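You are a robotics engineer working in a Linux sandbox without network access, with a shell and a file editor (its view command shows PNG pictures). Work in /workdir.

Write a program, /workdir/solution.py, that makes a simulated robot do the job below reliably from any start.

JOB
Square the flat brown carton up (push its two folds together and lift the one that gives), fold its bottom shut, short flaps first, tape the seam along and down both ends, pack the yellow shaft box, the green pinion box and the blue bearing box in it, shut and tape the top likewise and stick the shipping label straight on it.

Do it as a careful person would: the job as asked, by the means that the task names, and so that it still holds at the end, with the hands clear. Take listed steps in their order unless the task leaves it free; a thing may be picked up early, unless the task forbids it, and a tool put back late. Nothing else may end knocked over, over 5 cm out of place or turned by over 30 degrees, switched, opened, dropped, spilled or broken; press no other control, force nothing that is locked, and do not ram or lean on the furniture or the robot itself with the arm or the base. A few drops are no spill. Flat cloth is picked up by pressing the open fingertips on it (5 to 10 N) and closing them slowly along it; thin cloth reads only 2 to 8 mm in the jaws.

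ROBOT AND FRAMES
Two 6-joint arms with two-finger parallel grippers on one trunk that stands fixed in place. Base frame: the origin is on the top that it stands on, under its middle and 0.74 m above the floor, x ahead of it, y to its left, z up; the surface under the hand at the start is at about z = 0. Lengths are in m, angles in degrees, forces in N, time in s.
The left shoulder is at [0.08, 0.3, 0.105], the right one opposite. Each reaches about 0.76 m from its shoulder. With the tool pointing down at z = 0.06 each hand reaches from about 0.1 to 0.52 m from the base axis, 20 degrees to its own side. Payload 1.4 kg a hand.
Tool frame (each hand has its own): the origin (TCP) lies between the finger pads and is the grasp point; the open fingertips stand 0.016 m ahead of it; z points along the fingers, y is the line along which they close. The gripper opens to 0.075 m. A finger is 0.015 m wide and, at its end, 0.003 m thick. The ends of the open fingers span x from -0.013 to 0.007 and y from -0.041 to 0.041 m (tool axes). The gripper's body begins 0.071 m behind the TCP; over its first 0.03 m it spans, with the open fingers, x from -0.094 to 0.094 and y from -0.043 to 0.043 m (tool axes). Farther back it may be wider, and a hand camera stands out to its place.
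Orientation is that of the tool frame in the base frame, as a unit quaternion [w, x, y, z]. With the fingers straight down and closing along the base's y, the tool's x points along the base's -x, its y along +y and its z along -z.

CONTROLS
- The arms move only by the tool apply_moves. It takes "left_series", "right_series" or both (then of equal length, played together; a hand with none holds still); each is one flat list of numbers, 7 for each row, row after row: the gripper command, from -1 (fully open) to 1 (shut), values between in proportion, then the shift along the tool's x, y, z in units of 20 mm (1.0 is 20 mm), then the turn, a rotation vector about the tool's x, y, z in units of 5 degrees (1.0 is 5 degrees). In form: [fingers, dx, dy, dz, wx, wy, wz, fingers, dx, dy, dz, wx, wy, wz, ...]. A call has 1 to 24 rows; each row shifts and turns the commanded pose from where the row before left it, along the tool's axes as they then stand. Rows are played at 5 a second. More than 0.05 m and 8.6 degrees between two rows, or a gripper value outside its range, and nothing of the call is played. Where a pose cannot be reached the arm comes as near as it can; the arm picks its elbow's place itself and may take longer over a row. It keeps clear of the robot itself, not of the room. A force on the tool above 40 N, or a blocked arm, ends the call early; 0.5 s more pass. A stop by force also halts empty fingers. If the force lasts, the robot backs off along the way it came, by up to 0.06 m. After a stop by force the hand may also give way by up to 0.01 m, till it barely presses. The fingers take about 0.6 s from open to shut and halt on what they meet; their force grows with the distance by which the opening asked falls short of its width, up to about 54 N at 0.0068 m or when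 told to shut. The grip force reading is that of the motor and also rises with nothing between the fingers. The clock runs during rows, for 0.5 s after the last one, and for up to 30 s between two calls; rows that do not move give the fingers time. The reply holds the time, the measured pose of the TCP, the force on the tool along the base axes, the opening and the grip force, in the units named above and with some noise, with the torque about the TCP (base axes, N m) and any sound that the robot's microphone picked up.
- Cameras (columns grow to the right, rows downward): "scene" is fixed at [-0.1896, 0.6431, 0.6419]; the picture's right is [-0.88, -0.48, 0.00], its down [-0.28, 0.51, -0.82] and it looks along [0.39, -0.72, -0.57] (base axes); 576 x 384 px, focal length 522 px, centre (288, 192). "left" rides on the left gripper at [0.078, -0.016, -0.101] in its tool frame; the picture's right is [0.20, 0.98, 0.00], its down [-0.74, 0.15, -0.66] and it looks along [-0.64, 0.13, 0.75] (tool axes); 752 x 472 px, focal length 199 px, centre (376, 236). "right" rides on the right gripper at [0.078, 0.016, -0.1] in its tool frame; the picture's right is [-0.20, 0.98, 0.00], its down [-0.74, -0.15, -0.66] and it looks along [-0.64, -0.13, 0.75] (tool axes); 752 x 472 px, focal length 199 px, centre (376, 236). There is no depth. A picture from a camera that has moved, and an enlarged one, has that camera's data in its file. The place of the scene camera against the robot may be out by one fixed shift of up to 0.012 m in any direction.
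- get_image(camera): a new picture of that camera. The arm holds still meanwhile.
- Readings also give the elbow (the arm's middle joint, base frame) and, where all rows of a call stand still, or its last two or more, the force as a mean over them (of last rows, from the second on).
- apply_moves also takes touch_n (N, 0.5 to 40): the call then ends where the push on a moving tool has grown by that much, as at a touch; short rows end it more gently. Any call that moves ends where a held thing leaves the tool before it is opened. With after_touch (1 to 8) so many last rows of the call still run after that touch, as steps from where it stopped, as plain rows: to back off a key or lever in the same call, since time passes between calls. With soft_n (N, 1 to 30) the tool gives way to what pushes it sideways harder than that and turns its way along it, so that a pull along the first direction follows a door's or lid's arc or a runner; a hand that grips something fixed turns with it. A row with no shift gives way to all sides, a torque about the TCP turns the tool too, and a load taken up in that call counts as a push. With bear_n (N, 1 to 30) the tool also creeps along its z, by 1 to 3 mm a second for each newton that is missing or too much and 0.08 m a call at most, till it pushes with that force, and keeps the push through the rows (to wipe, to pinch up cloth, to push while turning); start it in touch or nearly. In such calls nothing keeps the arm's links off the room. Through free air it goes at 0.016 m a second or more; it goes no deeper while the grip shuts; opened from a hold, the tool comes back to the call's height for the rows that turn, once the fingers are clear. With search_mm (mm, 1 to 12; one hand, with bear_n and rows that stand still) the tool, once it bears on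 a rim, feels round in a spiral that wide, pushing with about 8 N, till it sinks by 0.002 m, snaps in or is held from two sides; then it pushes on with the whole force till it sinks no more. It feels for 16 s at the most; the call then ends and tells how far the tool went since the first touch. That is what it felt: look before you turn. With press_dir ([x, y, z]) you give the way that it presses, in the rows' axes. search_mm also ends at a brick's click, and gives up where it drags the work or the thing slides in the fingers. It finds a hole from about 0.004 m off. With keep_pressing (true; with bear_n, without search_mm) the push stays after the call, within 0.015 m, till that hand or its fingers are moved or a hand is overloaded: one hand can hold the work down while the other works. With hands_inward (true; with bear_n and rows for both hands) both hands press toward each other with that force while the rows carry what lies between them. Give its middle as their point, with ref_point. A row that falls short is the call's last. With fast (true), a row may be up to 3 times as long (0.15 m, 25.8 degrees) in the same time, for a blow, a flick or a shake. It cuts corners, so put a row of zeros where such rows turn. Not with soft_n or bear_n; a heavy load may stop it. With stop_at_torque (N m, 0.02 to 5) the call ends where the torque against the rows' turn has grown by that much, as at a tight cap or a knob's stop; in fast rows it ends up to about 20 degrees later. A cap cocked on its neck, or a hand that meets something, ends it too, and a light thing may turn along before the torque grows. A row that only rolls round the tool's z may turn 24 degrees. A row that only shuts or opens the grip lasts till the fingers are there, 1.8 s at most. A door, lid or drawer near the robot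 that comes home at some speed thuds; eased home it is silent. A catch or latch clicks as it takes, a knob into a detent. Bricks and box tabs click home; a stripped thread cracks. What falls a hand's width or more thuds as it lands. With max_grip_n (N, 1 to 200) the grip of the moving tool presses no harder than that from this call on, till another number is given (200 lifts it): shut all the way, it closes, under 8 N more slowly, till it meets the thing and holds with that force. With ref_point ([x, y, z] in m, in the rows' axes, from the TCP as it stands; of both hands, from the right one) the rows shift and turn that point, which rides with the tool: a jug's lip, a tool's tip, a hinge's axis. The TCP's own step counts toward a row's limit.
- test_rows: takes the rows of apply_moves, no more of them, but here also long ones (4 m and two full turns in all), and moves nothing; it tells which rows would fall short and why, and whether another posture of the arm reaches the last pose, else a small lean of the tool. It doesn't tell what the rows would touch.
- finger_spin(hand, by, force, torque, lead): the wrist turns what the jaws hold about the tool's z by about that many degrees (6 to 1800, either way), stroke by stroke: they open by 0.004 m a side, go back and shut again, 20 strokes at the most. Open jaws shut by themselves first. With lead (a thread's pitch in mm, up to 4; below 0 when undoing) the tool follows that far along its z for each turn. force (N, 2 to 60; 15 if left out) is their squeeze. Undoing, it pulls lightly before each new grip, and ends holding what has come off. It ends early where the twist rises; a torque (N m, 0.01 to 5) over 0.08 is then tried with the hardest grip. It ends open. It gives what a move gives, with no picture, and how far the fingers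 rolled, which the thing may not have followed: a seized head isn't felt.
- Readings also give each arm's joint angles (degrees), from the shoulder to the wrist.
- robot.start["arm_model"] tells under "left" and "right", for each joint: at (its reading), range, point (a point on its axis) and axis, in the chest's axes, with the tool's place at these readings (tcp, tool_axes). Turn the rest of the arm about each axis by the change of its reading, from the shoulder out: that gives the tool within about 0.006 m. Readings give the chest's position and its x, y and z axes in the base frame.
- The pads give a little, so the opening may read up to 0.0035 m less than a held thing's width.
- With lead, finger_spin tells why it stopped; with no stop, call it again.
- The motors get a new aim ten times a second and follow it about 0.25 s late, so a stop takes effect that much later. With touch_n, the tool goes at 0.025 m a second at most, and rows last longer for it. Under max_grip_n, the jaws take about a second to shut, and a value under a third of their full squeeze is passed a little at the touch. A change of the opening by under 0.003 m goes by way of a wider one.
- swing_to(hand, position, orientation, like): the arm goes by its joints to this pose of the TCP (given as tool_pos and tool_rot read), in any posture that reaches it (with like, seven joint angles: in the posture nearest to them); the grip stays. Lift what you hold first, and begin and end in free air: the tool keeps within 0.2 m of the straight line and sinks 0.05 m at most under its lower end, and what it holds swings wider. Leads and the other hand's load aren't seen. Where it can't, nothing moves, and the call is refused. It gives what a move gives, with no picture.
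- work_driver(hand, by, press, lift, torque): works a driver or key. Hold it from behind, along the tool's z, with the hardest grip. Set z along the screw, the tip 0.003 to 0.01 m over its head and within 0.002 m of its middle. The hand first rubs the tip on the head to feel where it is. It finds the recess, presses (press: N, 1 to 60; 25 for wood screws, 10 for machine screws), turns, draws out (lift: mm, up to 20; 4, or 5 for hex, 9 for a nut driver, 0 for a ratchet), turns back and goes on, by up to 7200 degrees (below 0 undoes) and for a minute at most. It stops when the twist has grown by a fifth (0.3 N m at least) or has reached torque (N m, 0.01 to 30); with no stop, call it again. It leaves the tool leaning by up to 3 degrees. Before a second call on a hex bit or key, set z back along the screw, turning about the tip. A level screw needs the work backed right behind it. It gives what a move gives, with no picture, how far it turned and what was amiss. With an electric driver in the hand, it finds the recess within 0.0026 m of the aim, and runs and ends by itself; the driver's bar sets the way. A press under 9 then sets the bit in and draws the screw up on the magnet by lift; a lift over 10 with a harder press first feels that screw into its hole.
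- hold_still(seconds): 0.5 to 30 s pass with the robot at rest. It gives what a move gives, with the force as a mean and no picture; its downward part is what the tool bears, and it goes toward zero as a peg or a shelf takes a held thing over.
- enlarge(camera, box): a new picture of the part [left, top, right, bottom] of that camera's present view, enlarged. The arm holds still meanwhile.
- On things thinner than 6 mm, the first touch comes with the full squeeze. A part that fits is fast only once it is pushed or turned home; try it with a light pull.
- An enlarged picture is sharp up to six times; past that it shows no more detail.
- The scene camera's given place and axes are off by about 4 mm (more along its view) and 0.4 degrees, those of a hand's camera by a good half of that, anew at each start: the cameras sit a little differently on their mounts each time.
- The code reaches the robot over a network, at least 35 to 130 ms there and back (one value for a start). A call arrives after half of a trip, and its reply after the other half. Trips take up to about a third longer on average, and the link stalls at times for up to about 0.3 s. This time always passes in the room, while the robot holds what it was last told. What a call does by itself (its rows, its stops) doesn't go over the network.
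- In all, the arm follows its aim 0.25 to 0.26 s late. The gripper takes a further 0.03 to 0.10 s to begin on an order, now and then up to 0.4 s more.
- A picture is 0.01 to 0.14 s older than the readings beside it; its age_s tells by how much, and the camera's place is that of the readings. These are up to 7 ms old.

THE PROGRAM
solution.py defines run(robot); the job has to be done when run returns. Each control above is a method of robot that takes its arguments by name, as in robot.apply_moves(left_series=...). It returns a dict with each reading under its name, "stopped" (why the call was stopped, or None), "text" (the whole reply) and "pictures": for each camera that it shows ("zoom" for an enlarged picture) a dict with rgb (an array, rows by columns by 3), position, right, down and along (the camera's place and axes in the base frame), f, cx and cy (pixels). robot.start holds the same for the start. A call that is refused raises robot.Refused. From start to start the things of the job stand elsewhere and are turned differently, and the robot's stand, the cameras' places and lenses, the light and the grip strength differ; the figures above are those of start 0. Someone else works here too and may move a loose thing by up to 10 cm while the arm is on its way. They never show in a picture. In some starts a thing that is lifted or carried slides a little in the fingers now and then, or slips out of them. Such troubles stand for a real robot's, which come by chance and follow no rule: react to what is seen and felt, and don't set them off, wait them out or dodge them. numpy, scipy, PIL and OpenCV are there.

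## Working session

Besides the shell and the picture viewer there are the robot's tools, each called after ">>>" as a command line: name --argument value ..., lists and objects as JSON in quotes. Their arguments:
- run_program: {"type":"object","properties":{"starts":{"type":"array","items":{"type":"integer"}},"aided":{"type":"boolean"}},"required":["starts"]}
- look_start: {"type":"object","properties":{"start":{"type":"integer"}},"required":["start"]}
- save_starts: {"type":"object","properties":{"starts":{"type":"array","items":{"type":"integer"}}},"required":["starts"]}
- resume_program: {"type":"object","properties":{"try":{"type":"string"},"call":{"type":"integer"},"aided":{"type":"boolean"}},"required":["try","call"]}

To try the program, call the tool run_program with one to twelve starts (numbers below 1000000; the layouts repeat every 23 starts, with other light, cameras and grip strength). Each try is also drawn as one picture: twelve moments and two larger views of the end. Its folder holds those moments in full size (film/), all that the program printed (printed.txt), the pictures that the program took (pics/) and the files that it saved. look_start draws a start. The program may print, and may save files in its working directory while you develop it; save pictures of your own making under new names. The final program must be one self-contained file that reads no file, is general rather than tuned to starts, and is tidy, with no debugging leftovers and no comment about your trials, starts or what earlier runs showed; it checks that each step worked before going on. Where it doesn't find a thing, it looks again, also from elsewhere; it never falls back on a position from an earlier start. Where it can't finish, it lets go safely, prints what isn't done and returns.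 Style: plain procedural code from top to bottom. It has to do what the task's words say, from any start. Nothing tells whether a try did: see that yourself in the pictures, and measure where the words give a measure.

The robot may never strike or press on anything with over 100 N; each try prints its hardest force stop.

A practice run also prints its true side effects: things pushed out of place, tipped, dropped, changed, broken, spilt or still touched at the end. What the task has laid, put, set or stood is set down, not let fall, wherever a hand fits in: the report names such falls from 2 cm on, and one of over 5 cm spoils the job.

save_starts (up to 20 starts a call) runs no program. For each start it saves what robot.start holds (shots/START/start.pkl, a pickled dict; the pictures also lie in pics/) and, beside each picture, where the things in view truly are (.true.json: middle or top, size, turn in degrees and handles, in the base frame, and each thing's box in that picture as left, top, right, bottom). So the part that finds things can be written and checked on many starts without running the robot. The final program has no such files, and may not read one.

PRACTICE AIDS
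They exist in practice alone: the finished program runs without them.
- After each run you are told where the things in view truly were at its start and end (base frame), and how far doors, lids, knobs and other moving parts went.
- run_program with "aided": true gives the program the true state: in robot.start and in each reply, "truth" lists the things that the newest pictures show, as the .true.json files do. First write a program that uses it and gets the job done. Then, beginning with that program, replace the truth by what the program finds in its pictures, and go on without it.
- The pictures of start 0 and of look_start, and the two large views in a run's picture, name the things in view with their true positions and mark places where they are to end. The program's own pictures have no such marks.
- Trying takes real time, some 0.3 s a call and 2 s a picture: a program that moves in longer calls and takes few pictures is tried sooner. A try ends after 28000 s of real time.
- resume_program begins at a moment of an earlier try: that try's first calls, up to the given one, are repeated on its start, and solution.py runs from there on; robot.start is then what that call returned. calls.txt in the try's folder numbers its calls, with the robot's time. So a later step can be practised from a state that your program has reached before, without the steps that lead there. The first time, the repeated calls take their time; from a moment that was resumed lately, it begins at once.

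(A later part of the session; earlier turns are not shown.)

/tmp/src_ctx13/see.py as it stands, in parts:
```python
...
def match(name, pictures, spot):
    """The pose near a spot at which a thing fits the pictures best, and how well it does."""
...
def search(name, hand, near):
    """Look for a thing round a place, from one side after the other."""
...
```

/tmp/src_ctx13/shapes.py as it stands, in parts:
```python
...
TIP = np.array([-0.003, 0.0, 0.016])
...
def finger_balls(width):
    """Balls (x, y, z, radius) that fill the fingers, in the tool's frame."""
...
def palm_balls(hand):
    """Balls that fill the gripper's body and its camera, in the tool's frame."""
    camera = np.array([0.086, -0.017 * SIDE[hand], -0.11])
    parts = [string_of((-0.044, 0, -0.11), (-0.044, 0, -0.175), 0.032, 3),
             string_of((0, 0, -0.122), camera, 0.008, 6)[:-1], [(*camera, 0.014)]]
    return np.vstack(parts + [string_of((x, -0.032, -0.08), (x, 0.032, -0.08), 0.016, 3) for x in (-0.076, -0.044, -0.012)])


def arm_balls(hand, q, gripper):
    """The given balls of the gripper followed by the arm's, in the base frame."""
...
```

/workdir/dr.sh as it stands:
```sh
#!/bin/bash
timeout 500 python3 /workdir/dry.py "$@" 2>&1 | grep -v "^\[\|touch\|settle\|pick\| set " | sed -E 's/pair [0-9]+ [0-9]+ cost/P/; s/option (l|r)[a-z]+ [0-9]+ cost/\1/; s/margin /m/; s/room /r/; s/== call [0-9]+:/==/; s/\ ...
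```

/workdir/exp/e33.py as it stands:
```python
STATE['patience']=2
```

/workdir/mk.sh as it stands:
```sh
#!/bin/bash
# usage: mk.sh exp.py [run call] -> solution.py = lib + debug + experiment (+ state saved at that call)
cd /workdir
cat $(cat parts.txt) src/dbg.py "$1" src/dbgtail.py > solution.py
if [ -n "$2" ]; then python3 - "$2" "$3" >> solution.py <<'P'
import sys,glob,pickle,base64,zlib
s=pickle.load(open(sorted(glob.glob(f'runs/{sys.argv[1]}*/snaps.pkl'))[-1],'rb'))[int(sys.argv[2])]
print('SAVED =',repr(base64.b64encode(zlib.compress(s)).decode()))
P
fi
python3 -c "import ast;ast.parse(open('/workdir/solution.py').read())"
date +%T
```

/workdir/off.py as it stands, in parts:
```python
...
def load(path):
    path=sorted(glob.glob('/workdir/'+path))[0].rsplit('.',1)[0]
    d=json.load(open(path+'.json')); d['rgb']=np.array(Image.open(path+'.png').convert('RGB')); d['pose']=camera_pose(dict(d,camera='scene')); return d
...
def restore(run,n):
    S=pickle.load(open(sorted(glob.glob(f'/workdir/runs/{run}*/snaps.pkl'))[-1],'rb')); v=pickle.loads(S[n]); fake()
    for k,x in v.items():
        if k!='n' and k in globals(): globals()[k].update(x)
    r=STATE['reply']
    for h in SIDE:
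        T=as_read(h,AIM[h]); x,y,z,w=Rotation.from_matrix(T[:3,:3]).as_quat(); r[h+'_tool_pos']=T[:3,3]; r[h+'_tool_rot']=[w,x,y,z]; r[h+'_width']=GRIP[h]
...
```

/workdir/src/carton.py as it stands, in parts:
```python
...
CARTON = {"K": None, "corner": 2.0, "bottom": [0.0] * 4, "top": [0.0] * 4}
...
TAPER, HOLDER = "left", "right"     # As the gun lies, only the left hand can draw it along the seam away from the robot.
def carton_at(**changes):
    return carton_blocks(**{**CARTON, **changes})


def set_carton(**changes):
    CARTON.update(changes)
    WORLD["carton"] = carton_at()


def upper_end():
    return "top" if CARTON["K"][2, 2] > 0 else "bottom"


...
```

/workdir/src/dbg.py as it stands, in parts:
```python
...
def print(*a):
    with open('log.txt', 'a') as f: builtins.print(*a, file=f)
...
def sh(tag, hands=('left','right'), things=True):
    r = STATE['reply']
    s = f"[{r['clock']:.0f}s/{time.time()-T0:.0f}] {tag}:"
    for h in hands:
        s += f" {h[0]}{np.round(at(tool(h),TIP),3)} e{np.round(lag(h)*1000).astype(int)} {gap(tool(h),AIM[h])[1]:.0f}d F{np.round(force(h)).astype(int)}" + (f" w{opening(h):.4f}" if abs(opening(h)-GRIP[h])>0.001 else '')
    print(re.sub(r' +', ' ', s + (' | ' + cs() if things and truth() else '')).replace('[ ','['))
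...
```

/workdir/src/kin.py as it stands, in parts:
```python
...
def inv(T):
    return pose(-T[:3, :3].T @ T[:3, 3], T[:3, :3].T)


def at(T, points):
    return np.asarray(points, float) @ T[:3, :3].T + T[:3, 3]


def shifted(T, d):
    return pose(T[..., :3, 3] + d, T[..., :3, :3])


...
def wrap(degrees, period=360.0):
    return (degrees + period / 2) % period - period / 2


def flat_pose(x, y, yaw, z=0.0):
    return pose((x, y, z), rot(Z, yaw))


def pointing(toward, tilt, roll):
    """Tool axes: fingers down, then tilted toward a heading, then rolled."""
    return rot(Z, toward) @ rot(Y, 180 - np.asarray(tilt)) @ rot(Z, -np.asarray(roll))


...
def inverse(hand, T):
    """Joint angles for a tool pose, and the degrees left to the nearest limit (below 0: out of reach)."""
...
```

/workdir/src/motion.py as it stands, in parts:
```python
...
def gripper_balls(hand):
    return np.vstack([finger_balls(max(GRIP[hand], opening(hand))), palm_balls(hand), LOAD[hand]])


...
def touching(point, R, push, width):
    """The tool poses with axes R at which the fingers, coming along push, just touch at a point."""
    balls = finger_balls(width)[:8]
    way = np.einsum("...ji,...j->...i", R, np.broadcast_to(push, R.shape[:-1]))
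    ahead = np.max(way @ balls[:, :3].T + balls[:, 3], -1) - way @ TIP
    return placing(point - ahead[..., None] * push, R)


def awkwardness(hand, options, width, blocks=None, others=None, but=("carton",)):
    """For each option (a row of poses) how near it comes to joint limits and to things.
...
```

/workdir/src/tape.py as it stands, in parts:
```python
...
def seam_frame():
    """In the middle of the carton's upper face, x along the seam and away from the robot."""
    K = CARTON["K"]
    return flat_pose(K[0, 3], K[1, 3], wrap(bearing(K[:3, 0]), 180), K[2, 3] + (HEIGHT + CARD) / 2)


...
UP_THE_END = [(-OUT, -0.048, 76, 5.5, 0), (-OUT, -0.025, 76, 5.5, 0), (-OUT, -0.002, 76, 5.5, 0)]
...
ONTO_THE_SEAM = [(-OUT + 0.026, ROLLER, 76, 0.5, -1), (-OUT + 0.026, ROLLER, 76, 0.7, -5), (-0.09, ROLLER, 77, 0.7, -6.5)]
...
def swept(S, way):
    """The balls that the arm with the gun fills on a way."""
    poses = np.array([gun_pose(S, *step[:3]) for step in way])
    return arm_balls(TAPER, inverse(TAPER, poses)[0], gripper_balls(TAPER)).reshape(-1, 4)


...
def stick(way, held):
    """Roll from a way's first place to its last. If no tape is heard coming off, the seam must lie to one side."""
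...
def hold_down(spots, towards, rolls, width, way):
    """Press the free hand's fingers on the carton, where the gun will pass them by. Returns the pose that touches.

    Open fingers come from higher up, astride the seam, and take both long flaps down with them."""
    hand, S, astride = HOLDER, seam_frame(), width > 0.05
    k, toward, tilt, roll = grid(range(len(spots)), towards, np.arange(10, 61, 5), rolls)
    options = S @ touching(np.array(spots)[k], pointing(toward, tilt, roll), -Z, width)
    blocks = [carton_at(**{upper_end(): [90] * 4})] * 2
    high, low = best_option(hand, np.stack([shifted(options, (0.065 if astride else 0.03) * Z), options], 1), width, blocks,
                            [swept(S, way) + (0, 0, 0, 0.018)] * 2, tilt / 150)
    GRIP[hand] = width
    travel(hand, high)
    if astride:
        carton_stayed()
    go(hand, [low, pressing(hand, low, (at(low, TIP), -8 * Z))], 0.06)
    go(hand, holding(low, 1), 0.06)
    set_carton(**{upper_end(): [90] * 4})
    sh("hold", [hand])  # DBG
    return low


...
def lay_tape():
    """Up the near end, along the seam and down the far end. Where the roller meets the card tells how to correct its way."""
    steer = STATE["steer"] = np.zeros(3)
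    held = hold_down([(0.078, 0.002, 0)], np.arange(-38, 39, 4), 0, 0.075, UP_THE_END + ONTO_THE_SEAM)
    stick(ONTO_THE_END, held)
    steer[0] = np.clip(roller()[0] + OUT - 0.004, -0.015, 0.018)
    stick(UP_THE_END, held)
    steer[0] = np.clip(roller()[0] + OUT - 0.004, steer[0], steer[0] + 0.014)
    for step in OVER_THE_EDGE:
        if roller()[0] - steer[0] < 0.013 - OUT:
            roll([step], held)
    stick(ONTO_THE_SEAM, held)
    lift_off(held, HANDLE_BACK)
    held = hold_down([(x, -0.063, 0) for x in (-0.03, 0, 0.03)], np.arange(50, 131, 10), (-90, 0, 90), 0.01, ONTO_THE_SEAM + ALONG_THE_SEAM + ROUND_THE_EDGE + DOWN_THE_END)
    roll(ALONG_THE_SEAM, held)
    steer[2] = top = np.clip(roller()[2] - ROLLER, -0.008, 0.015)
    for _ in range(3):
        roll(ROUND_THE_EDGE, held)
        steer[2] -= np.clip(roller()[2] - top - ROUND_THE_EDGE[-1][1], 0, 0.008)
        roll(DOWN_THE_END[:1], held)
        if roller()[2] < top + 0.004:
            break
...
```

```bash
cd /workdir && sed -n '/== call.*pack the boxes/,/hold: /p' runs/081_start156/log.txt | cut -c1-200 | grep -v "option\|pair\|track" | sed -E 's/ [lr]\[[^]]*\] e\[[^]]*\] [0-9]+d F\[[^]]*\]//g'; sed -n '/^def see_heading/,/^def look_inside/p;' src/see.py | head -5; sed -n '195,298p' src/see.py
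```

```text
== call 397: pack the boxes
[654s/1044] bent: | K[0.262 0.009 0.052] yaw-156 up+z~0 c89 b[90,90,90,90] t[152,0?,122,4]
[656s/1048] held: | K[0.262 0.009 0.052] yaw-156 up+z~0 c89 b[90?,90,90,90] t[90,0,124,3]
[665s/1064] bent: | K[0.262 0.01 0.052] yaw-156 up+z~0 c89 b[90,90,90,90] t[90,43,124,4]
[669s/1068] free: | K[0.262 0.01 0.052] yaw-156 up+z~0 c89 b[90?,90,90,90] t[90,21,86,-2]
   carton 0.93 c89 err [ 4 -1  1] [0 0 3] c0.2
   carton 0.92 c89 err [ 4 -1  1] [0 0 0] c0.2
== call 414: flaps
[684s/1087] squeeze: | K[0.262 0.009 0.052] yaw-156 up+z~0 c89 b[90,90?,90,90] t[90,21,86,-1]
[685s/1090] half: | K[0.26 0.006 0.052] yaw-157 up+z~0 c89 b[90,90?,90,90] t[90,21,86,-1]
[687s/1093] carried: | K[0.253 0.001 0.052] yaw-156 up+z~0 c89 b[90,90?,90,90] t[90,21,86,-1]
   carton 0.93 c89 err [ 5 -2  1] [0 0 4] c-0.3
   carton 0.92 c89 err [ 5 -2  1] [0 0 0] c-0.3
[696s/1112] brought: | K[0.252 0.001 0.052] yaw-156 up+z~0 c89 b[90?,90?,90?,90?] t[90,21,86,-1]
[714s/1140] bent: | K[0.251 0.005 0.052] yaw-156 up+z~0 c89 b[90,90?,90,90] t[90,90,90,84]
[716s/1144] free: | K[0.251 0.005 0.052] yaw-156 up+z~0 c89 b[90,90?,90,90] t[90,52,88,48]
   carton 0.89 c92 err [2 0 1] [0 0 2] c2.9
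      flaps [88, 50, 88, 50] [88, 90, 88, 50] 1.5
   carton 0.91 c91 err [4 1 1] [0 0 0] c2.0
== call 439: flaps
== call 439: fold the top shut
   saw tape gun left [0.254 0.536] 0.93 err [-4  1] 1.5
   hub 0 2480 2524 1744
[757s/1229] hold: | K[0.253 0.017 0.052] yaw-152 up+z~0 c89 b[90,90?,90,90] t[90,90,90,48]
def see_heading(scene):
    """From afar, the fixed camera tells better than the hands' cameras how the standing carton is turned.

    That takes a plain background."""
    K = CARTON["K"]
    return views


def match_carton(views, reach, K, corner):
    """The pose and the corner angle, near those given, at which the carton's outline fits best, and how well it does."""
    loose = not any(CARTON["bottom"][k] > 60 for k in (0, 2))

    def state(change):
        angle = np.clip(corner + change[3], *((2, 135) if loose else (87, 92)))
        return {"K": on_table(moved(K, change), corner=angle), "corner": angle}

    def merit(change):
        return score(views, carton_shape(**state(change)))

    guesses = np.random.default_rng(0).uniform(-1, 1, (int(3000 * reach), 4)) * (reach, reach, 600 * reach, 400 * reach)
    found = state(climb(merit, [np.zeros(4), *guesses], (0.012, 0.012, 5, 5)))
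    return likeness(views, carton_shape(**found), BROWN), found


def see_flaps(views):
    """Correct the angles of the upper flaps where the outline clearly speaks against them, the worst one first."""
    end = upper_end()
    for _ in range(4):
        options = [CARTON[end]] + [[a if i == k else b for i, b in enumerate(CARTON[end])] for k in range(4) for a in (0, 25, 50, 90)]
        merits = np.array([score(views, carton_shape(**{end: angles})) for angles in options])
        if merits.max() < 1.012 * merits[0]:
            return
        print("      flaps", CARTON[end], options[merits.argmax()], (100 * merits.max() / merits[0] - 100).round(1))  # DBG
        set_carton(**{end: options[merits.argmax()]})
        set_carton(**match_carton(views, 0.01, CARTON["K"], CARTON["corner"])[1])


def see_heading(scene):
    """From afar, the fixed camera tells better than the hands' cameras how the standing carton is turned.

    That takes a plain background."""
    K = CARTON["K"]
    alike, found = match_carton(carton_views([scene], K[:3, 3], 0.28), 0.01, K, CARTON["corner"])
    if alike > 0.8 and LEAFLET not in PLACE:
        set_carton(K=moved(K, (0, 0, 0.7 * np.clip(wrap(bearing(found["K"][:3, 0]) - bearing(K[:3, 0])), -7, 7))))
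    dbg_carton(alike, CARTON)  # DBG


def carton_outline(scene):
    """Where the fixed camera shows card, and where it could, at and next to the carton."""
    view, = carton_views([scene], CARTON["K"][:3, 3], 0.32)
    near = cv2.dilate(painted(view, carton_shape()), np.ones((25, 25))) > 0
    contents = painted(view, [(at(PLACE[name], cuboid(0, np.add(size, 0.025))), 1) for name, size in BOXES.items()])
    arms = np.vstack([body_now(hand) for hand in SIDE])
    arms[:, 3] += 0.11 * arms[:, 2]         # Close to the camera, their outline is less sure.
    return view["colours"] & BROWN > 0, near & (contents == 0) & ~covered(view, arms) & (cv2.erode(view["seen"], np.ones((7, 7))) > 0)


def carton_stayed():
    """Make sure that the fixed camera shows the carton as it did when that was last looked at."""
    (before, seen_before), (now, seen_now) = STATE["outline"], carton_outline(take("scene"))
    changed = cv2.erode(np.uint8((before ^ now) & seen_before & seen_now), np.ones((3, 3)))
    share = changed.sum() / (1000 + np.count_nonzero((before | now) & seen_before & seen_now))
    print(f"   stayed {share:.3f}", np.count_nonzero((before | now) & seen_before & seen_now)) if share > 0.004 else 0  # DBG
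    if share > 0.04:
        raise Trouble("the carton has been moved")


def see_carton(*others):
    """Look where the carton is: about as it should be, or else at one of some other poses, each with its corner angle."""
    for reach in (0.02, 0.15):
        views = carton_views(overview(), CARTON["K"][:3, 3], 0.27 + reach / 2)
        alike, found = max((match_carton(views, reach, *guess) for guess in ((CARTON["K"], CARTON["corner"]), *others)), key=lambda fit: fit[0])
        dbg_carton(alike, found)  # DBG
        if alike > (0.87 if reach < 0.1 else 0.75):
            set_carton(**found)
            scene = take("scene")
            if abs(CARTON["K"][2, 2]) > 0.9:
                see_flaps(views)
                see_heading(scene)
            STATE["outline"] = carton_outline(scene)
            return
    raise Trouble("the carton can't be made out")


def slots_show(pictures, K):
    """How much darker it is where the slots between the upper flaps of a flat carton would be."""
    x, z = np.meshgrid(np.linspace(-0.055, -0.015, 41), [s * v for s in (1, -1) for v in np.linspace(0.065, 0.125, 10)])
    depths = [0.0]
    for p in pictures:
        strip = sampled(p, at(K, np.stack([x, 0 * x - 0.006, z], -1)))
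        rows = strip["rgb"][strip["seen"].all(1)][..., 0] + 1.0
        depths += list(1 - rows.min(1) / np.median(rows, 1))
    return np.mean(depths)


def find_flat_carton(pictures):
    """Find it by its outline. The fold that rises is the one farther from the slots."""
    for spot in likely_spots(BROWN, 0.01, 0.25, pictures, 0.2 * X, 0.7):
        views = sorted(carton_views(pictures, spot, 0.32), key=lambda view: -np.count_nonzero(view["colours"] & BROWN))[:8]
        set_carton(K=pose(spot, rot(X, -90)))
        rough = max((moved(CARTON["K"], (0, 0, yaw)) for yaw in range(0, 180, 10)), key=lambda K: score(views, carton_shape(K=K)))
        alike, found = match_carton(views, 0.04, rough, 2)
        dbg_carton(alike, found); print("   slots", [slots_show(pictures, moved(found["K"], (0, 0, a))).round(2) for a in (0, 180)])  # DBG
        if alike > 0.7:
            set_carton(K=max((moved(found["K"], (0, 0, yaw)) for yaw in (0, 180)), key=lambda K: slots_show(pictures, K)))
            STATE["outline"] = carton_outline(take("scene"))
            return
    raise Trouble("the flat carton is nowhere to be seen")
```

```bash
cd /workdir && python3 - <<'P'
import glob,re,numpy as np
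A=[]
for d in sorted(glob.glob('runs/07[349]_*')+glob.glob('runs/08[01]_*')):
    L=open(d+'/log.txt').read().splitlines()
    last=None;laststate=None
    for i,l in enumerate(L):
        m=re.match(r'\s+carton [\d.]+ c\S+ err \[(.*?)\] \[(.*?)\]',l)
        if m: last=(m[1].split(),m[2].split())
        f=re.search(r'up([+-])z.* b\[(.*?)\] t\[(.*?)\]',l)
        if ' hold: ' in l and re.search(r'option right (15[78]|16[12]|21[67]) ',L[i-1]+L[i-2]):
            n=[re.search(r' K\[(.*?)\] (\S+)',x) for x in L[i+1:i+4] if x.startswith('#')][0]
            A.append((float(n[1].split()[0]),float(n[1].split()[1]),float(n[2]),int(last[0][1]),int(last[1][2]),f[1]=='+',*laststate))
        elif f: laststate=[float(x.strip('?')) for x in (f[2] if f[1]=='-' else f[3]).split(',')[1::2]]
A=np.array(A)
for top in (0,1):
    B=A[A[:,5]==top]; print('top' if top else 'bottom',len(B))
    for k,n in enumerate(('x','y','yaw','seen y','seen yaw','','f1','f3')):
        if n: print('  ',n,np.percentile(B[:,k],[0,5,25,50,75,95,100]).round(0))
P
```

```text
Traceback (most recent call last):
  File "<stdin>", line 12, in <module>
TypeError: 'NoneType' object is not subscriptable
```

```bash
cd /workdir && grep -n "^TIP" src/*.py; cat > /tmp/h.py <<'P'
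exec(open('/workdir/off.py').read())
import re
A=[]
for d in sorted(glob.glob('runs/07[349]_*')+glob.glob('runs/08[0-9]_*')):
    L=open(d+'/log.txt').read().splitlines(); R=pickle.load(open(d+'/rec.pkl','rb'))
    before=None
    for i,l in enumerate(L):
        f=re.search(r'K\[(.*?)\] yaw(\S+) up([+-])z.* b\[(.*?)\] t\[(.*?)\]',l)
        if not f: continue
        st=([float(x) for x in f[1].split()],wrap(float(f[2]),180),[float(x.strip('?')) for x in (f[4] if f[3]=='-' else f[5]).split(',')[1::2]])
        if ' hold: ' in l and re.search(r'option right (15[78]|16[12]|2[012][0-9]) ',L[i-1]+L[i-2]):
            t=int(re.match(r'\[(\d+)s',l)[1]); S=flat_pose(*before[0][:2],before[1],before[0][2]+0.053)
            rs=[r for r in R if r[0]=='right' and t-12<r[1]<t+0.6 and abs(at(inv(S),at(r[2],TIP))[2]-0.07)<0.006]
            if rs:
                r=rs[-1]; aim=at(inv(S),at(r[2],TIP)); p=at(inv(S),at(r[3],TIP)); bf=at(inv(S),at(r[3],[(0.005,0.04,0.016),(0.005,-0.04,0.016)]))
                mv=at(inv(S),st[0])
                A.append([*(1000*(p-aim)),1000*bf[0,1],1000*bf[1,1],1000*bf[0,2],1000*bf[1,0],*before[2],1000*mv[0],1000*mv[1],*st[2]])
                if min(st[2])<88 or abs(mv[1])>0.005: print(d[5:],np.round(A[-1]).astype(int))
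        before=st
A=np.array(A)
for k,n in enumerate('lagx lagy lagz backy fronty backz frontx f1 f3 mvx mvy'.split()): print('  ',n,np.percentile(A[:,k],[0,5,25,50,75,95,100]).round(0))
P
python3 /tmp/h.py
```

```text
src/shapes.py:5:TIP = np.array([-0.003, 0.0, 0.016])
073_start72 [ -1  -4   5  23 -43  68 107  47  50 -11  -8  83  90]
073_start88 [ -2  -5  -1  24 -42  63 101  52  47   8  15  82  90]
074_start110 [ -3  -1   8  28 -35  71 104  48  48  -8  -6  85  90]
080_start139 [ -1   0   3  30 -35  66 111  50  44   0   2  64  62]
080_start145 [ -3  -2   4  26 -39  68 106  50  48  -6  -7  87  90]
080_start156 [ -4  -3   3  28 -37  66 107  48  47  -8  -4  79  89]
080_start156 [ -1  -3   0  26 -39  63 108  48  51  -8  -6  79  90]
080_start156 [ -3  -1   0  28 -37  64 106  44  53  -7  -7  78  90]Traceback (most recent call last):
  File "/tmp/h.py", line 12, in <module>
    t=int(re.match(r'\[(\d+)s',l)[1]); S=flat_pose(*before[0][:2],before[1],before[0][2]+0.053)
                                                    ~~~~~~^^^
TypeError: 'NoneType' object is not subscriptable
```

```bash
cd /workdir && sed -i "s/if ' hold: ' in l and re/if before and ' hold: ' in l and re/" /tmp/h.py && python3 /tmp/h.py | tail -14
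```

```text
080_start156 [ -1  -3   0  26 -39  63 108  48  51  -8  -6  79  90]
080_start156 [ -3  -1   0  28 -37  64 106  44  53  -7  -7  78  90]
081_start156 [ -2  -4   5  25 -38  69 101  52  48   7  10  90  48]
   lagx [-8. -6. -4. -2. -1.  1.  4.]
   lagy [-9. -5. -4. -2.  1.  4.  7.]
   lagz [-3. -2.  2.  4.  6.  8. 11.]
   backy [22. 23. 25. 27. 30. 33. 35.]
   fronty [-44. -43. -40. -38. -35. -32. -29.]
   backz [61. 62. 66. 68. 70. 72. 75.]
   frontx [ 96.  99. 102. 104. 107. 110. 113.]
   f1 [42. 46. 48. 51. 52. 53. 90.]
   f3 [44. 47. 49. 50. 52. 52. 90.]
   mvx [-11.  -6.  -0.   0.   0.   1.   8.]
   mvy [-8. -4. -1.  0.  0.  1. 15.]
```

```bash
cd /workdir && cp /tmp/h.py astride.py && cat > /tmp/h.py <<'P'
exec(open('/workdir/off.py').read())
for run,call in (('080_start156',244),('081_start156',456)):
    restore(run,call)
    hand,S=HOLDER,seam_frame()
    way=UP_THE_END+ONTO_THE_SEAM
    gun=swept(S,way); n=len(gun)//len(way)
    blocks=[carton_at(**{upper_end():[90]*4})]*2
    gripper=np.vstack([finger_balls(.075),palm_balls(hand)])
    print(len(gripper),len(gripper_balls(TAPER)),n)
    for x,y,toward in ((.088,0,35),(.08,.007,35),(.078,.009,38),(.076,.011,42),(.074,.013,46)):
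        s=f'  {x} {y} tw {toward}:'
        for tilt in (45,50):
            T=S@touching(np.array([x,y,0]),pointing(toward,tilt,0),-Z,.075)
            o=np.stack([shifted(T,.065*Z),T])
            q,m=inverse(hand,o); b=arm_balls(hand,q,gripper)
            c=awkwardness(hand,o[None],.075,blocks,[gun+(0,0,0,.018)]*2)[0]
            D=np.linalg.norm(b[:,:,None,:3]-gun[:,:3],axis=-1)-b[:,:,None,3]-gun[:,3]; i=np.unravel_index(D.argmin(),D.shape)
            s+=f' [{tilt}: c{c:.1f} m{m.min():.0f} g{1000*D[0].min():.0f},{1000*D[1].min():.0f} ball{i[1]} gun{divmod(int(i[2]),n)}]'
        print(s)
P
python3 /tmp/h.py
```

```text
54 70 88
  0.088 0 tw 35: [45: c1.1 m28 g18,23 ball56 gun(5, 61)] [50: c0.7 m37 g24,24 ball57 gun(5, 60)]
  0.08 0.007 tw 35: [45: c2.3 m29 g11,14 ball56 gun(5, 61)] [50: c1.6 m38 g14,16 ball57 gun(5, 60)]
  0.078 0.009 tw 38: [45: c1.9 m28 g12,17 ball56 gun(5, 61)] [50: c1.1 m37 g17,19 ball57 gun(5, 60)]
  0.076 0.011 tw 42: [45: c1.4 m27 g15,20 ball56 gun(5, 61)] [50: c0.7 m36 g22,23 ball57 gun(5, 60)]
  0.074 0.013 tw 46: [45: c1.1 m26 g18,23 ball56 gun(5, 61)] [50: c0.7 m35 g26,27 ball56 gun(5, 60)]
54 70 88
  0.088 0 tw 35: [45: c0.7 m50 g21,27 ball56 gun(5, 61)] [50: c0.7 m58 g25,28 ball57 gun(5, 60)]
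  0.08 0.007 tw 35: [45: c1.5 m50 g15,18 ball56 gun(5, 61)] [50: c1.3 m58 g15,21 ball57 gun(5, 60)]
  0.078 0.009 tw 38: [45: c1.2 m50 g16,20 ball56 gun(5, 61)] [50: c1.0 m58 g18,23 ball57 gun(5, 60)]
  0.076 0.011 tw 42: [45: c0.9 m49 g19,24 ball56 gun(5, 61)] [50: c0.7 m57 g23,27 ball57 gun(5, 60)]
  0.074 0.013 tw 46: [45: c0.6 m48 g22,27 ball56 gun(5, 61)] [50: c0.7 m56 g28,31 ball57 gun(5, 60)]
```

```bash
cd /workdir && grep "      flaps" runs/07[3-9]*/log.txt runs/08*/log.txt | sed 's/runs\///; s/log.txt: *flaps//' | cut -c1-90
```

```text
073_start69/ [88, 0, 88, 28] [88, 0, 88, 0] 1.3
073_start88/ [90, 90, 90, 90] [90, 50, 90, 90] 4.8
074_start92/ [88, 50, 88, 50] [88, 50, 88, 90] 1.2
079_start115/ [90, 90, 90, 90] [90, 90, 90, 50] 1.5
079_start115/ [88, 50, 88, 50] [88, 50, 88, 90] 1.2
080_start139/ [90, 90, 90, 90] [90, 90, 90, 50] 3.9
080_start139/ [90, 90, 90, 50] [90, 50, 90, 50] 2.1
080_start156/ [90, 90, 90, 90] [90, 50, 90, 90] 4.3
080_start156/ [90, 50, 90, 90] [90, 50, 90, 50] 1.9
080_start156/ [90, 90, 90, 90] [90, 50, 90, 90] 4.1
081_start156/ [88, 50, 88, 50] [88, 90, 88, 50] 1.5
081_start156/ [90, 90, 90, 90] [90, 50, 90, 90] 3.1
081_start156/ [90, 50, 90, 90] [90, 50, 90, 50] 1.7
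```

```bash
cd /workdir && python3 - <<'P'
def sub(f,a,b):
    s=open(f).read(); assert s.count(a)==1,(f,a,s.count(a)); open(f,'w').write(s.replace(a,b))
sub('src/tape.py','''hold_down([(0.078, 0.002, 0)], np.arange(-38, 39, 4), 0''','''hold_down([(0.078, 0.008, 0)], np.arange(-40, 41, 5), 0''')
sub('src/tape.py','''    set_carton(**{upper_end(): [90] * 4})
    sh("hold"''','''    sh("hold"''')
sub('src/tape.py','''    stick(ONTO_THE_SEAM, held)
''','''    stick(ONTO_THE_SEAM, held)
    set_carton(**{upper_end(): [90] * 4})
''')
sub('src/see.py','''        options = [CARTON[end]] + [[a if i == k else b for i, b in enumerate(CARTON[end])] for k in range(4) for a in (0, 25, 50, 90)]
''','''        options = [CARTON[end]] + [[angle if i == k else old for i, old in enumerate(CARTON[end])] for k, angle in changes]
''')
sub('src/see.py','''    end = upper_end()
    for _ in range(4):
        options''','''    end, changes = upper_end(), [(k, angle) for k in range(4) for angle in (0, 25, 50)] + [(0, 90), (2, 90)]
    for _ in range(4):
        options''')
P
sed -n '1,306p' src/steps.py | grep -v "# DBG$"
```

```text
# ---------------------------------------------------------------- the small boxes

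def box_holds(name, tilts):
    """The tool's poses from above, in a box's frame, that take it across its width, and the cost of each."""
    length, _, height = BOXES[name]
    reach = (length - 0.053) / 2 if length > 0.07 else 0.014
    turn, tilt, along = grid(range(0, 360, 180 if length > 0.07 else 90), tilts, np.linspace(-reach, reach, 5) if len(tilts) > 1 else 0)
    level = np.maximum(0.005 + np.abs(tilt) / 9000, height - 0.024) - height / 2
    return placing(np.outer(along, X) + np.outer(level, Z), pointing(turn, tilt, 0)), np.abs(tilt) / 150 + 8 * (along / length) ** 2


def box_balls(name, held):
    length, width, height = BOXES[name]
    ends = np.array([length - height, 0, 0]) / 2
    rows = [string_of(-ends + y * Y, ends + y * Y, 0.55 * height, 3) for y in ((height - width) / 2, (width - height) / 2)]
    return carried(held, np.vstack(rows))


def choose_hold(name, places, tilts):
    """How to hold a box, and at which of some places it can then be set down."""
    hand, (holds, cost) = STATE["packer"], box_holds(name, tilts)
    starts, ends = PLACE[name] @ holds, np.array(places)[:, None] @ holds
    cost = cost + awkwardness(hand, np.stack([starts, shifted(starts, 0.04 * Z)], 1), GRIP[hand], [carton_at()] * 2, but=("carton", name))
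    cost = cost + awkwardness(hand, ends.reshape(-1, 1, 4, 4), BOXES[name][1], [carton_at()], but=("carton", name)).reshape(len(places), -1)
    for k in np.argsort(cost.min(0)):
        if cost[:, k].min() < 6 and allowed(hand, [raised(hand, starts[k], 0.06), starts[k]]):
            return holds[k], places[cost[:, k].argmin()]
    raise NoRoom(f"the hand can't get at the {name}")


def pick_box(name, places, tilts):
    """Take a box so that it can be set down at one of the places. Returns that place and the tool's pose on the box."""
    hand, (length, width, _) = STATE["packer"], BOXES[name]
    GRIP[hand] = min(0.075, width + 0.024)
    for _ in range(4):
        held, place = choose_hold(name, places, tilts)
        planned = PLACE[name] @ held
        travel(hand, raised(hand, planned, 0.06))
        if still_there(name, hand):
            break
    else:
        raise Trouble(f"the {name} can't be made out")
    alike = PLACE[name] @ pose(R=rot(Z, range(0, 360, 180 if length > 0.07 else 90)))
    hold = min(alike @ held, key=lambda T: gap(T, planned)[1])
    go(hand, [shifted(hold, 0.035 * Z), hold], 0.08)
    jaws(hand, 0.0, max_grip_n=30)
    if abs(opening(hand) - width) > 0.008:
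        raise Slipped(f"the {name} is not in the fingers")
    carrying(hand, box_balls(name, inv(held)))
    STATE["picked"] = name, hold @ inv(held), held
    del WORLD[name]
    go(hand, raised(hand, hold, 0.06))
    return place, held


def lost(name, hand):
    """Open the hand that has missed or lost a thing, and find that again."""
    below = tool(hand)[:3, 3] * (1, 1, 0)
    carrying(hand)
    set_aim(hand, tool(hand))
    jaws(hand, 0.075)
    if AIM[hand][2, 3] < 0.07:
        go(hand, raised(hand, AIM[hand], 0.06))
    search(name, hand, below)


def set_box_down(name, place, held, over=0.05, slide=np.zeros(3)):
    """Come down from a height, at last along the box's own lean, slide a bit and let go."""
    hand, end, lean = STATE["packer"], place @ held, place[:3, 2] * (1, 1, 0)
    way = [raised(hand, shifted(end, min(height - 0.012, 0.05) * lean - slide), height) for height in np.linspace(over, 0.012, 1 + int(over / 0.03))]
    travel(hand, way[0])
    if over > HEIGHT:
        carton_stayed()
    if go(hand, way[1:], 0.1) and tool(hand)[2, 3] > end[2, 3] + 0.02:
        go(hand, way[0])
        raise Trouble(f"the {name} met something on its way down")
    go(hand, shifted(end, -0.002 * Z), 0.04)
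    jaws(hand, BOXES[name][1] + 0.01)
    carrying(hand)
    put(name, place)
    go(hand, way[::-1])


def move_box(name, places, tilts, *descent):
    """Carry a box to one of the places."""
    hand = STATE["packer"]
    for _ in range(4):
        try:
            set_box_down(name, *pick_box(name, places, tilts), *descent)
            return
        except Slipped:
            lost(name, hand)
    raise Trouble(f"the {name} could not be moved")


# For each box: its place along and across the carton, its lean, the fingers' tilt, and how far it slides along the floor.
PACKING = ((0.045, 0.046, 10, 13, 0.028), (0.085, -0.03, -13, 34, 0.03), (0.018, -0.03, -13, 13, 0.0))


def outline(T, size):
    x, y = grid(np.linspace(-0.5, 0.5, 7) * size[0], np.linspace(-0.5, 0.5, 3) * size[1])
    return carried(T, np.column_stack([x, y, 0 * x, 0 * x]))


def set_aside(name):
    """Move a box to a free spot in front of the packing arm."""
    side, size = SIDE[STATE["packer"]], BOXES[name]
    xs, yaws = ((0.255,), (0, 180)) if size[0] > 0.07 else ((0.215, 0.287, 0.36), (0, 90, 180, 270))
    spots = [flat_pose(x, side * y, yaw, size[2] / 2) for x, y, yaw in zip(*grid(xs, (0.23, 0.308, 0.345, 0.38), yaws))]
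    spots = [T for T in spots if (inv(STATE["edge"]) @ T)[0, 3] < -0.022]
    room = np.array([min(0.014, off_blocks(outline(T, size), things(name))) + 0.1 * side * T[1, 3] for T in spots])
    move_box(name, [T for T, r in zip(spots, room) if r > room.max() - 0.002], np.linspace(-30, 30, 9))


def floor_frame():
    return seam_frame() @ pose((CARD - HEIGHT) * Z)


def is_packed(name):
    return np.all(np.abs(at(inv(floor_frame()), PLACE[name][:3, 3]))[:2] < (LENGTH / 2, WIDTH / 2))


def look_inside():
    """Make sure that each box shows in the carton. Glare may hide its colour from one side, but not from all."""
    hand, floor, missing = STATE["packer"], floor_frame(), list(BOXES)
    inside = at(floor, np.stack(np.meshgrid(np.arange(-0.115, 0.115, 0.002), np.arange(-0.08, 0.08, 0.002), 0.025), -1)[:, :, 0])
    for eye in ((0, 0, 0.36), (-0.07, 0, 0.3), (0.1, 0.04, 0.3), (0.08, -0.05, 0.3), (-0.04, 0.07, 0.3)):
        colours = sampled(look(hand, at(floor, eye), floor[:3, 3]), inside)["colours"]
        shares = {name: np.count_nonzero(colours & LOOKS[name][1][0][1]) * 0.002 ** 2 / np.prod(BOXES[name][:2]) for name in BOXES}
        missing = [name for name in missing if shares[name] < 0.1]
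        if not missing:
            return
    for name in missing:
        search(name, hand, floor[:3, 3])
        if not is_packed(name):
            STATE["packed"].remove(name)
            raise Trouble(f"the {name} is not in the carton")
        del WORLD[name]


def pack():
    """The long box goes along one wall and the two small ones along the other; the hand leans off the wall."""
    bring(level_pose(SEAM_HEADING))
    for name, (x, y, lean, tilt, slide) in zip(BOXES, PACKING):
        if name in STATE["packed"]:
            continue
        floor = floor_frame()
        place = floor @ pose((x, y, BOXES[name][2] / 2 + abs(lean) / 2500), rot(X, lean))
        how = place @ pose(R=rot(Z, range(0, 360, 180 if BOXES[name][0] > 0.07 else 90))), [tilt], 0.21, slide * floor[:3, 0]
        try:
            move_box(name, *how)
        except NoRoom:
            set_aside(name)
            move_box(name, *how)
        STATE["packed"].add(name)
        del WORLD[name]
    look_inside()


# ---------------------------------------------------------------- squaring the carton up

def lying_frame():
    """On the table under the wall that the carton lies on, x toward the fold that rises."""
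    x, y, _ = carton_at()[1][0][:3, 3]
    return flat_pose(x, y, bearing(CARTON["K"][:3, 0]))


def slide_flat(start, goal, spots, blocks_at=None):
    """Slide a flat thing to another pose under two fingertips. For each hand there are some spots on it to choose from."""
    path = np.array([blend(start, goal, s) for s in (0, 0, 0.25, 0.5, 0.75, 1, 1)])
    options, extra = {}, {}
    for hand in SIDE:
        k, toward, tilt, roll = grid(range(len(spots[hand])), np.arange(0, 360, 20), (10, 20, 30, 40), (-90, -45, 0, 45, 90))
        on_it = path @ placing(spots[hand][k], pointing(toward, tilt, roll))[:, None]
        options[hand] = shifted(on_it, np.outer((0.03, 0, 0, 0, 0, 0, 0.03), Z))
        extra[hand], GRIP[hand] = tilt / 200 - np.linalg.norm(spots[hand][k], axis=1), 0.0
    tracks = best_pair(options, 0.0, blocks_at and [blocks_at(T) for T in path], extra, ("carton", LEAFLET) if blocks_at else ("carton",))
    for hand in SIDE:
        travel(hand, tracks[hand][0])
    carton_stayed()
    for hand in SIDE:
        tracks[hand] = shifted(tracks[hand], feel(hand, tracks[hand][1], -Z))
    ways = {hand: unit(track[-1, :3, 3] - track[0, :3, 3]) for hand, track in tracks.items()}
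    move({hand: [pressing(hand, T, (at(T, TIP), -6 * Z + 3 * ways[hand] * (k > 0))) for k, T in enumerate(track[1:-1])]
          for hand, track in tracks.items()}, 0.06)
    move({hand: track[-2:] for hand, track in tracks.items()})


def short_of_feeder():
    """How far back the flat carton has to lie, so that the hand at its far fold stays clear of the label's feeder."""
    hand, along = STATE["pusher"], lying_pose()[:3, 0]
    T = placing(at(lying_pose(), (LENGTH / 2 + WIDTH + 0.017) * X) + 0.007 * Z, pointing(bearing(-along), 25, 90 * SIDE[hand]))
    gripper = np.vstack([finger_balls(0), palm_balls(hand)])
    return max(np.arange(0, 0.11, 0.015), key=lambda back: min(0.025, off_blocks(carried(shifted(T, -back * along), gripper), WORLD[LABEL])))


def draw_to_middle():
    """Slide the flat carton to where both hands reach its folds."""
    pusher, goal = STATE["pusher"], lying_pose() @ pose((0.005 - short_of_feeder()) * X, rot(X, 90))
    spots = {pusher: np.column_stack(grid((0.11, 0.15, 0.19), (-0.03, 0.03), 0.013)),
             OTHER[pusher]: np.column_stack(grid((-0.09, -0.06), (-0.03, 0.03), 0.013))}
    for _ in range(5):
        C, before = lying_frame(), CARTON["K"]
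        if gap(C, goal)[0] < 0.02 and gap(C, goal)[1] < 4:
            return
        slide_flat(C, goal, spots)
        set_carton(K=goal @ inv(C) @ before)
        see_carton((blend(before, CARTON["K"], 0.6), 2))
    raise Trouble("the flat carton does not slide")


def sheared(corner):
    """The lying carton's pose at another corner angle."""
    return CARTON["K"] @ carton_walls(CARTON["corner"])[1][0] @ inv(carton_walls(corner)[1][0])


def set_on_fold(hand, T, along):
    """The flat carton only gives when the fingers' edge pushes on its upper layer. Returns the shift of T that gets it there."""
    down = feel(hand, shifted(T, 0.012 * along), -Z, 0.006, 0.024) + 0.006 * Z
    wanted = at(tool(hand), TIP)[2] + 0.0076
    for _ in range(4):
        shift = down + feel(hand, shifted(T, down), -along, 0.012, 0.04)
        go(hand, pressing(hand, shifted(T, shift), (at(T, TIP) + shift, -5 * along)), 0.06)
        miss = wanted - at(tool(hand), TIP)[2]
        if abs(miss) < 0.0012:
            break
        down = down + 0.8 * miss * Z
    return shift


def push_folds_together(seconds):
    """Stop one fold with a hand, push the other one up and over, and hold the corners bent past square for a while.

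    A carton that lies short of the work place is slid there on the way."""
    pusher, stopper = STATE["pusher"], OTHER[STATE["pusher"]]
    C, corner = lying_frame(), CARTON["corner"]
    along, flat = C[:3, 0], corner < 15
    angles = np.array([2, 5, 10, 20, 32, 45, 60, 75, 90, 105, 118, 130])
    angles = angles if flat else np.array([corner - 10, corner - 5, *angles[angles > corner]])
    radius = WIDTH + (0.002 if flat else -0.008)
    folds = at(C, np.column_stack([LENGTH / 2 + radius * cos(angles), 0 * angles, CARD + radius * sin(angles)]))
    ways = unit(at(C, (-LENGTH / 2, 0, 0)) - folds)
    pushes = np.interp(angles, *(((2, 5, 10, 60, 90, 135), (5, 7, 10, 10, 7, 5)) if flat else ((corner, 135), (0, 5))))[:, None] * ways
    slide = flat * short_of_feeder() * along
    folds[-4:] += slide
    askew, tilt, lean, roll = grid((-10, 0, 10), np.arange(-10, 31, 5), np.arange(-30, 31, 10), (-90, 90))
    axes = rot(along, lean) @ pointing(bearing(-along) + askew, tilt, roll)
    options = placing((folds + 0.003 * along)[:, None], axes, TIP - 0.003 * Z)
    extra = [((tilt - np.interp(a, (10, 75), (25, 0))) / (6 + a / 4)) ** 2 + (lean / (10 + a)) ** 2 + (askew / 30) ** 2 for a in angles]
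    track = options[range(len(angles)), best_track(pusher, shifted(options, 0.01 * (Z + along)), 0.0, extra)]
    stops = placing(at(C, (-0.133, 0, 0.002)), pointing(bearing(along) + np.array([5, 13]) * SIDE[stopper], [22, 46], 90 * SIDE[stopper]))

    approach({stopper: [shifted(stops[0], 0.04 * Z - 0.01 * along)], pusher: [shifted(track[0], 0.012 * along + 0.04 * flat * Z)]})
    carton_stayed()
    stops = shifted(stops, feel(stopper, stops[0], -Z) - 0.004 * Z + np.outer((0, 1), slide))
    go(stopper, stops[0])
    if flat:
        track = shifted(track, set_on_fold(pusher, track[0], along))
    else:
        track[2:] = shifted(track[2:], -0.012 * along)
    pressed = np.array([pressing(pusher, T, (at(T, TIP), push)) for T, push in zip(track, pushes)])
    for k, T in enumerate(pressed[:-4]):
        go(pusher, T, 0.06)
        if lag(pusher) @ along > 0.065:
            go(pusher, [*pressed[k::-1], shifted(track[0], 0.012 * along)], 0.06)
            raise Trouble("the flat carton does not give")
    # Fingers that are pushed along the table wedge against it, so they are raised for this.
    clear = [pressing(stopper, T, (at(T, TIP), 4 * flat * along)) for T in shifted(stops, 0.009 * Z)]
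    move({pusher: pressed[[-5, -4, -4]], stopper: [*clear, stops[1]]}, 0.07)
    go(pusher, pressed[-3:], 0.1)
    pause(seconds)
    go(pusher, shifted(tool(pusher), np.outer((0, 0.04, 0.11), along) + np.outer((0, 0.04, 0.08), Z)), 0.06)
    nudge(stopper, 0.05 * Z - 0.04 * along)
    others = [(sheared(angle), angle) for angle in (2, 50)]
    set_carton(K=shifted(sheared(85), slide - 0.01 * along), corner=85)
    see_carton(*others)


def lying_pose():
    return pose(WORK, rot(Z, 90 * SIDE[STATE["pusher"]])) @ pose(0.03 * X, rot(X, -90))


def square_up():
    """The card springs back, but less each time that it is bent."""
    for _ in range(8):
        if CARTON["corner"] > 86:
            return
        if CARTON["corner"] < 15:
            draw_to_middle()
        elif gap(on_table(lying_pose()), sheared(90))[0] > 0.04 or gap(lying_pose(), CARTON["K"])[1] > 10:
            bring(lying_pose())
        push_folds_together(np.clip(0.6 * (84 - CARTON["corner"]), 0.5, 7))
    raise Trouble("the carton does not stay square")
```

```bash
cd /workdir && ./mk.sh exp/e33.py && ./dr.sh 3 -q | tail -4
```

```text
13:08:59
 File "solution.py", line 2150, in tape_seam| File "solution.py", line 2107, in with_gun| File "solution.py", line 2102, in <lambda>| File "solution.py", line 1949, in put_gun_down| File "solution.py", line 632, in travel| File "solution.py", line 417, in swing| File "solution.py", line 2550, in call|AttributeError: 'Fake' object has no attribute 'swing_to'||3 clock 342 calls 176 cpu 8|
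```

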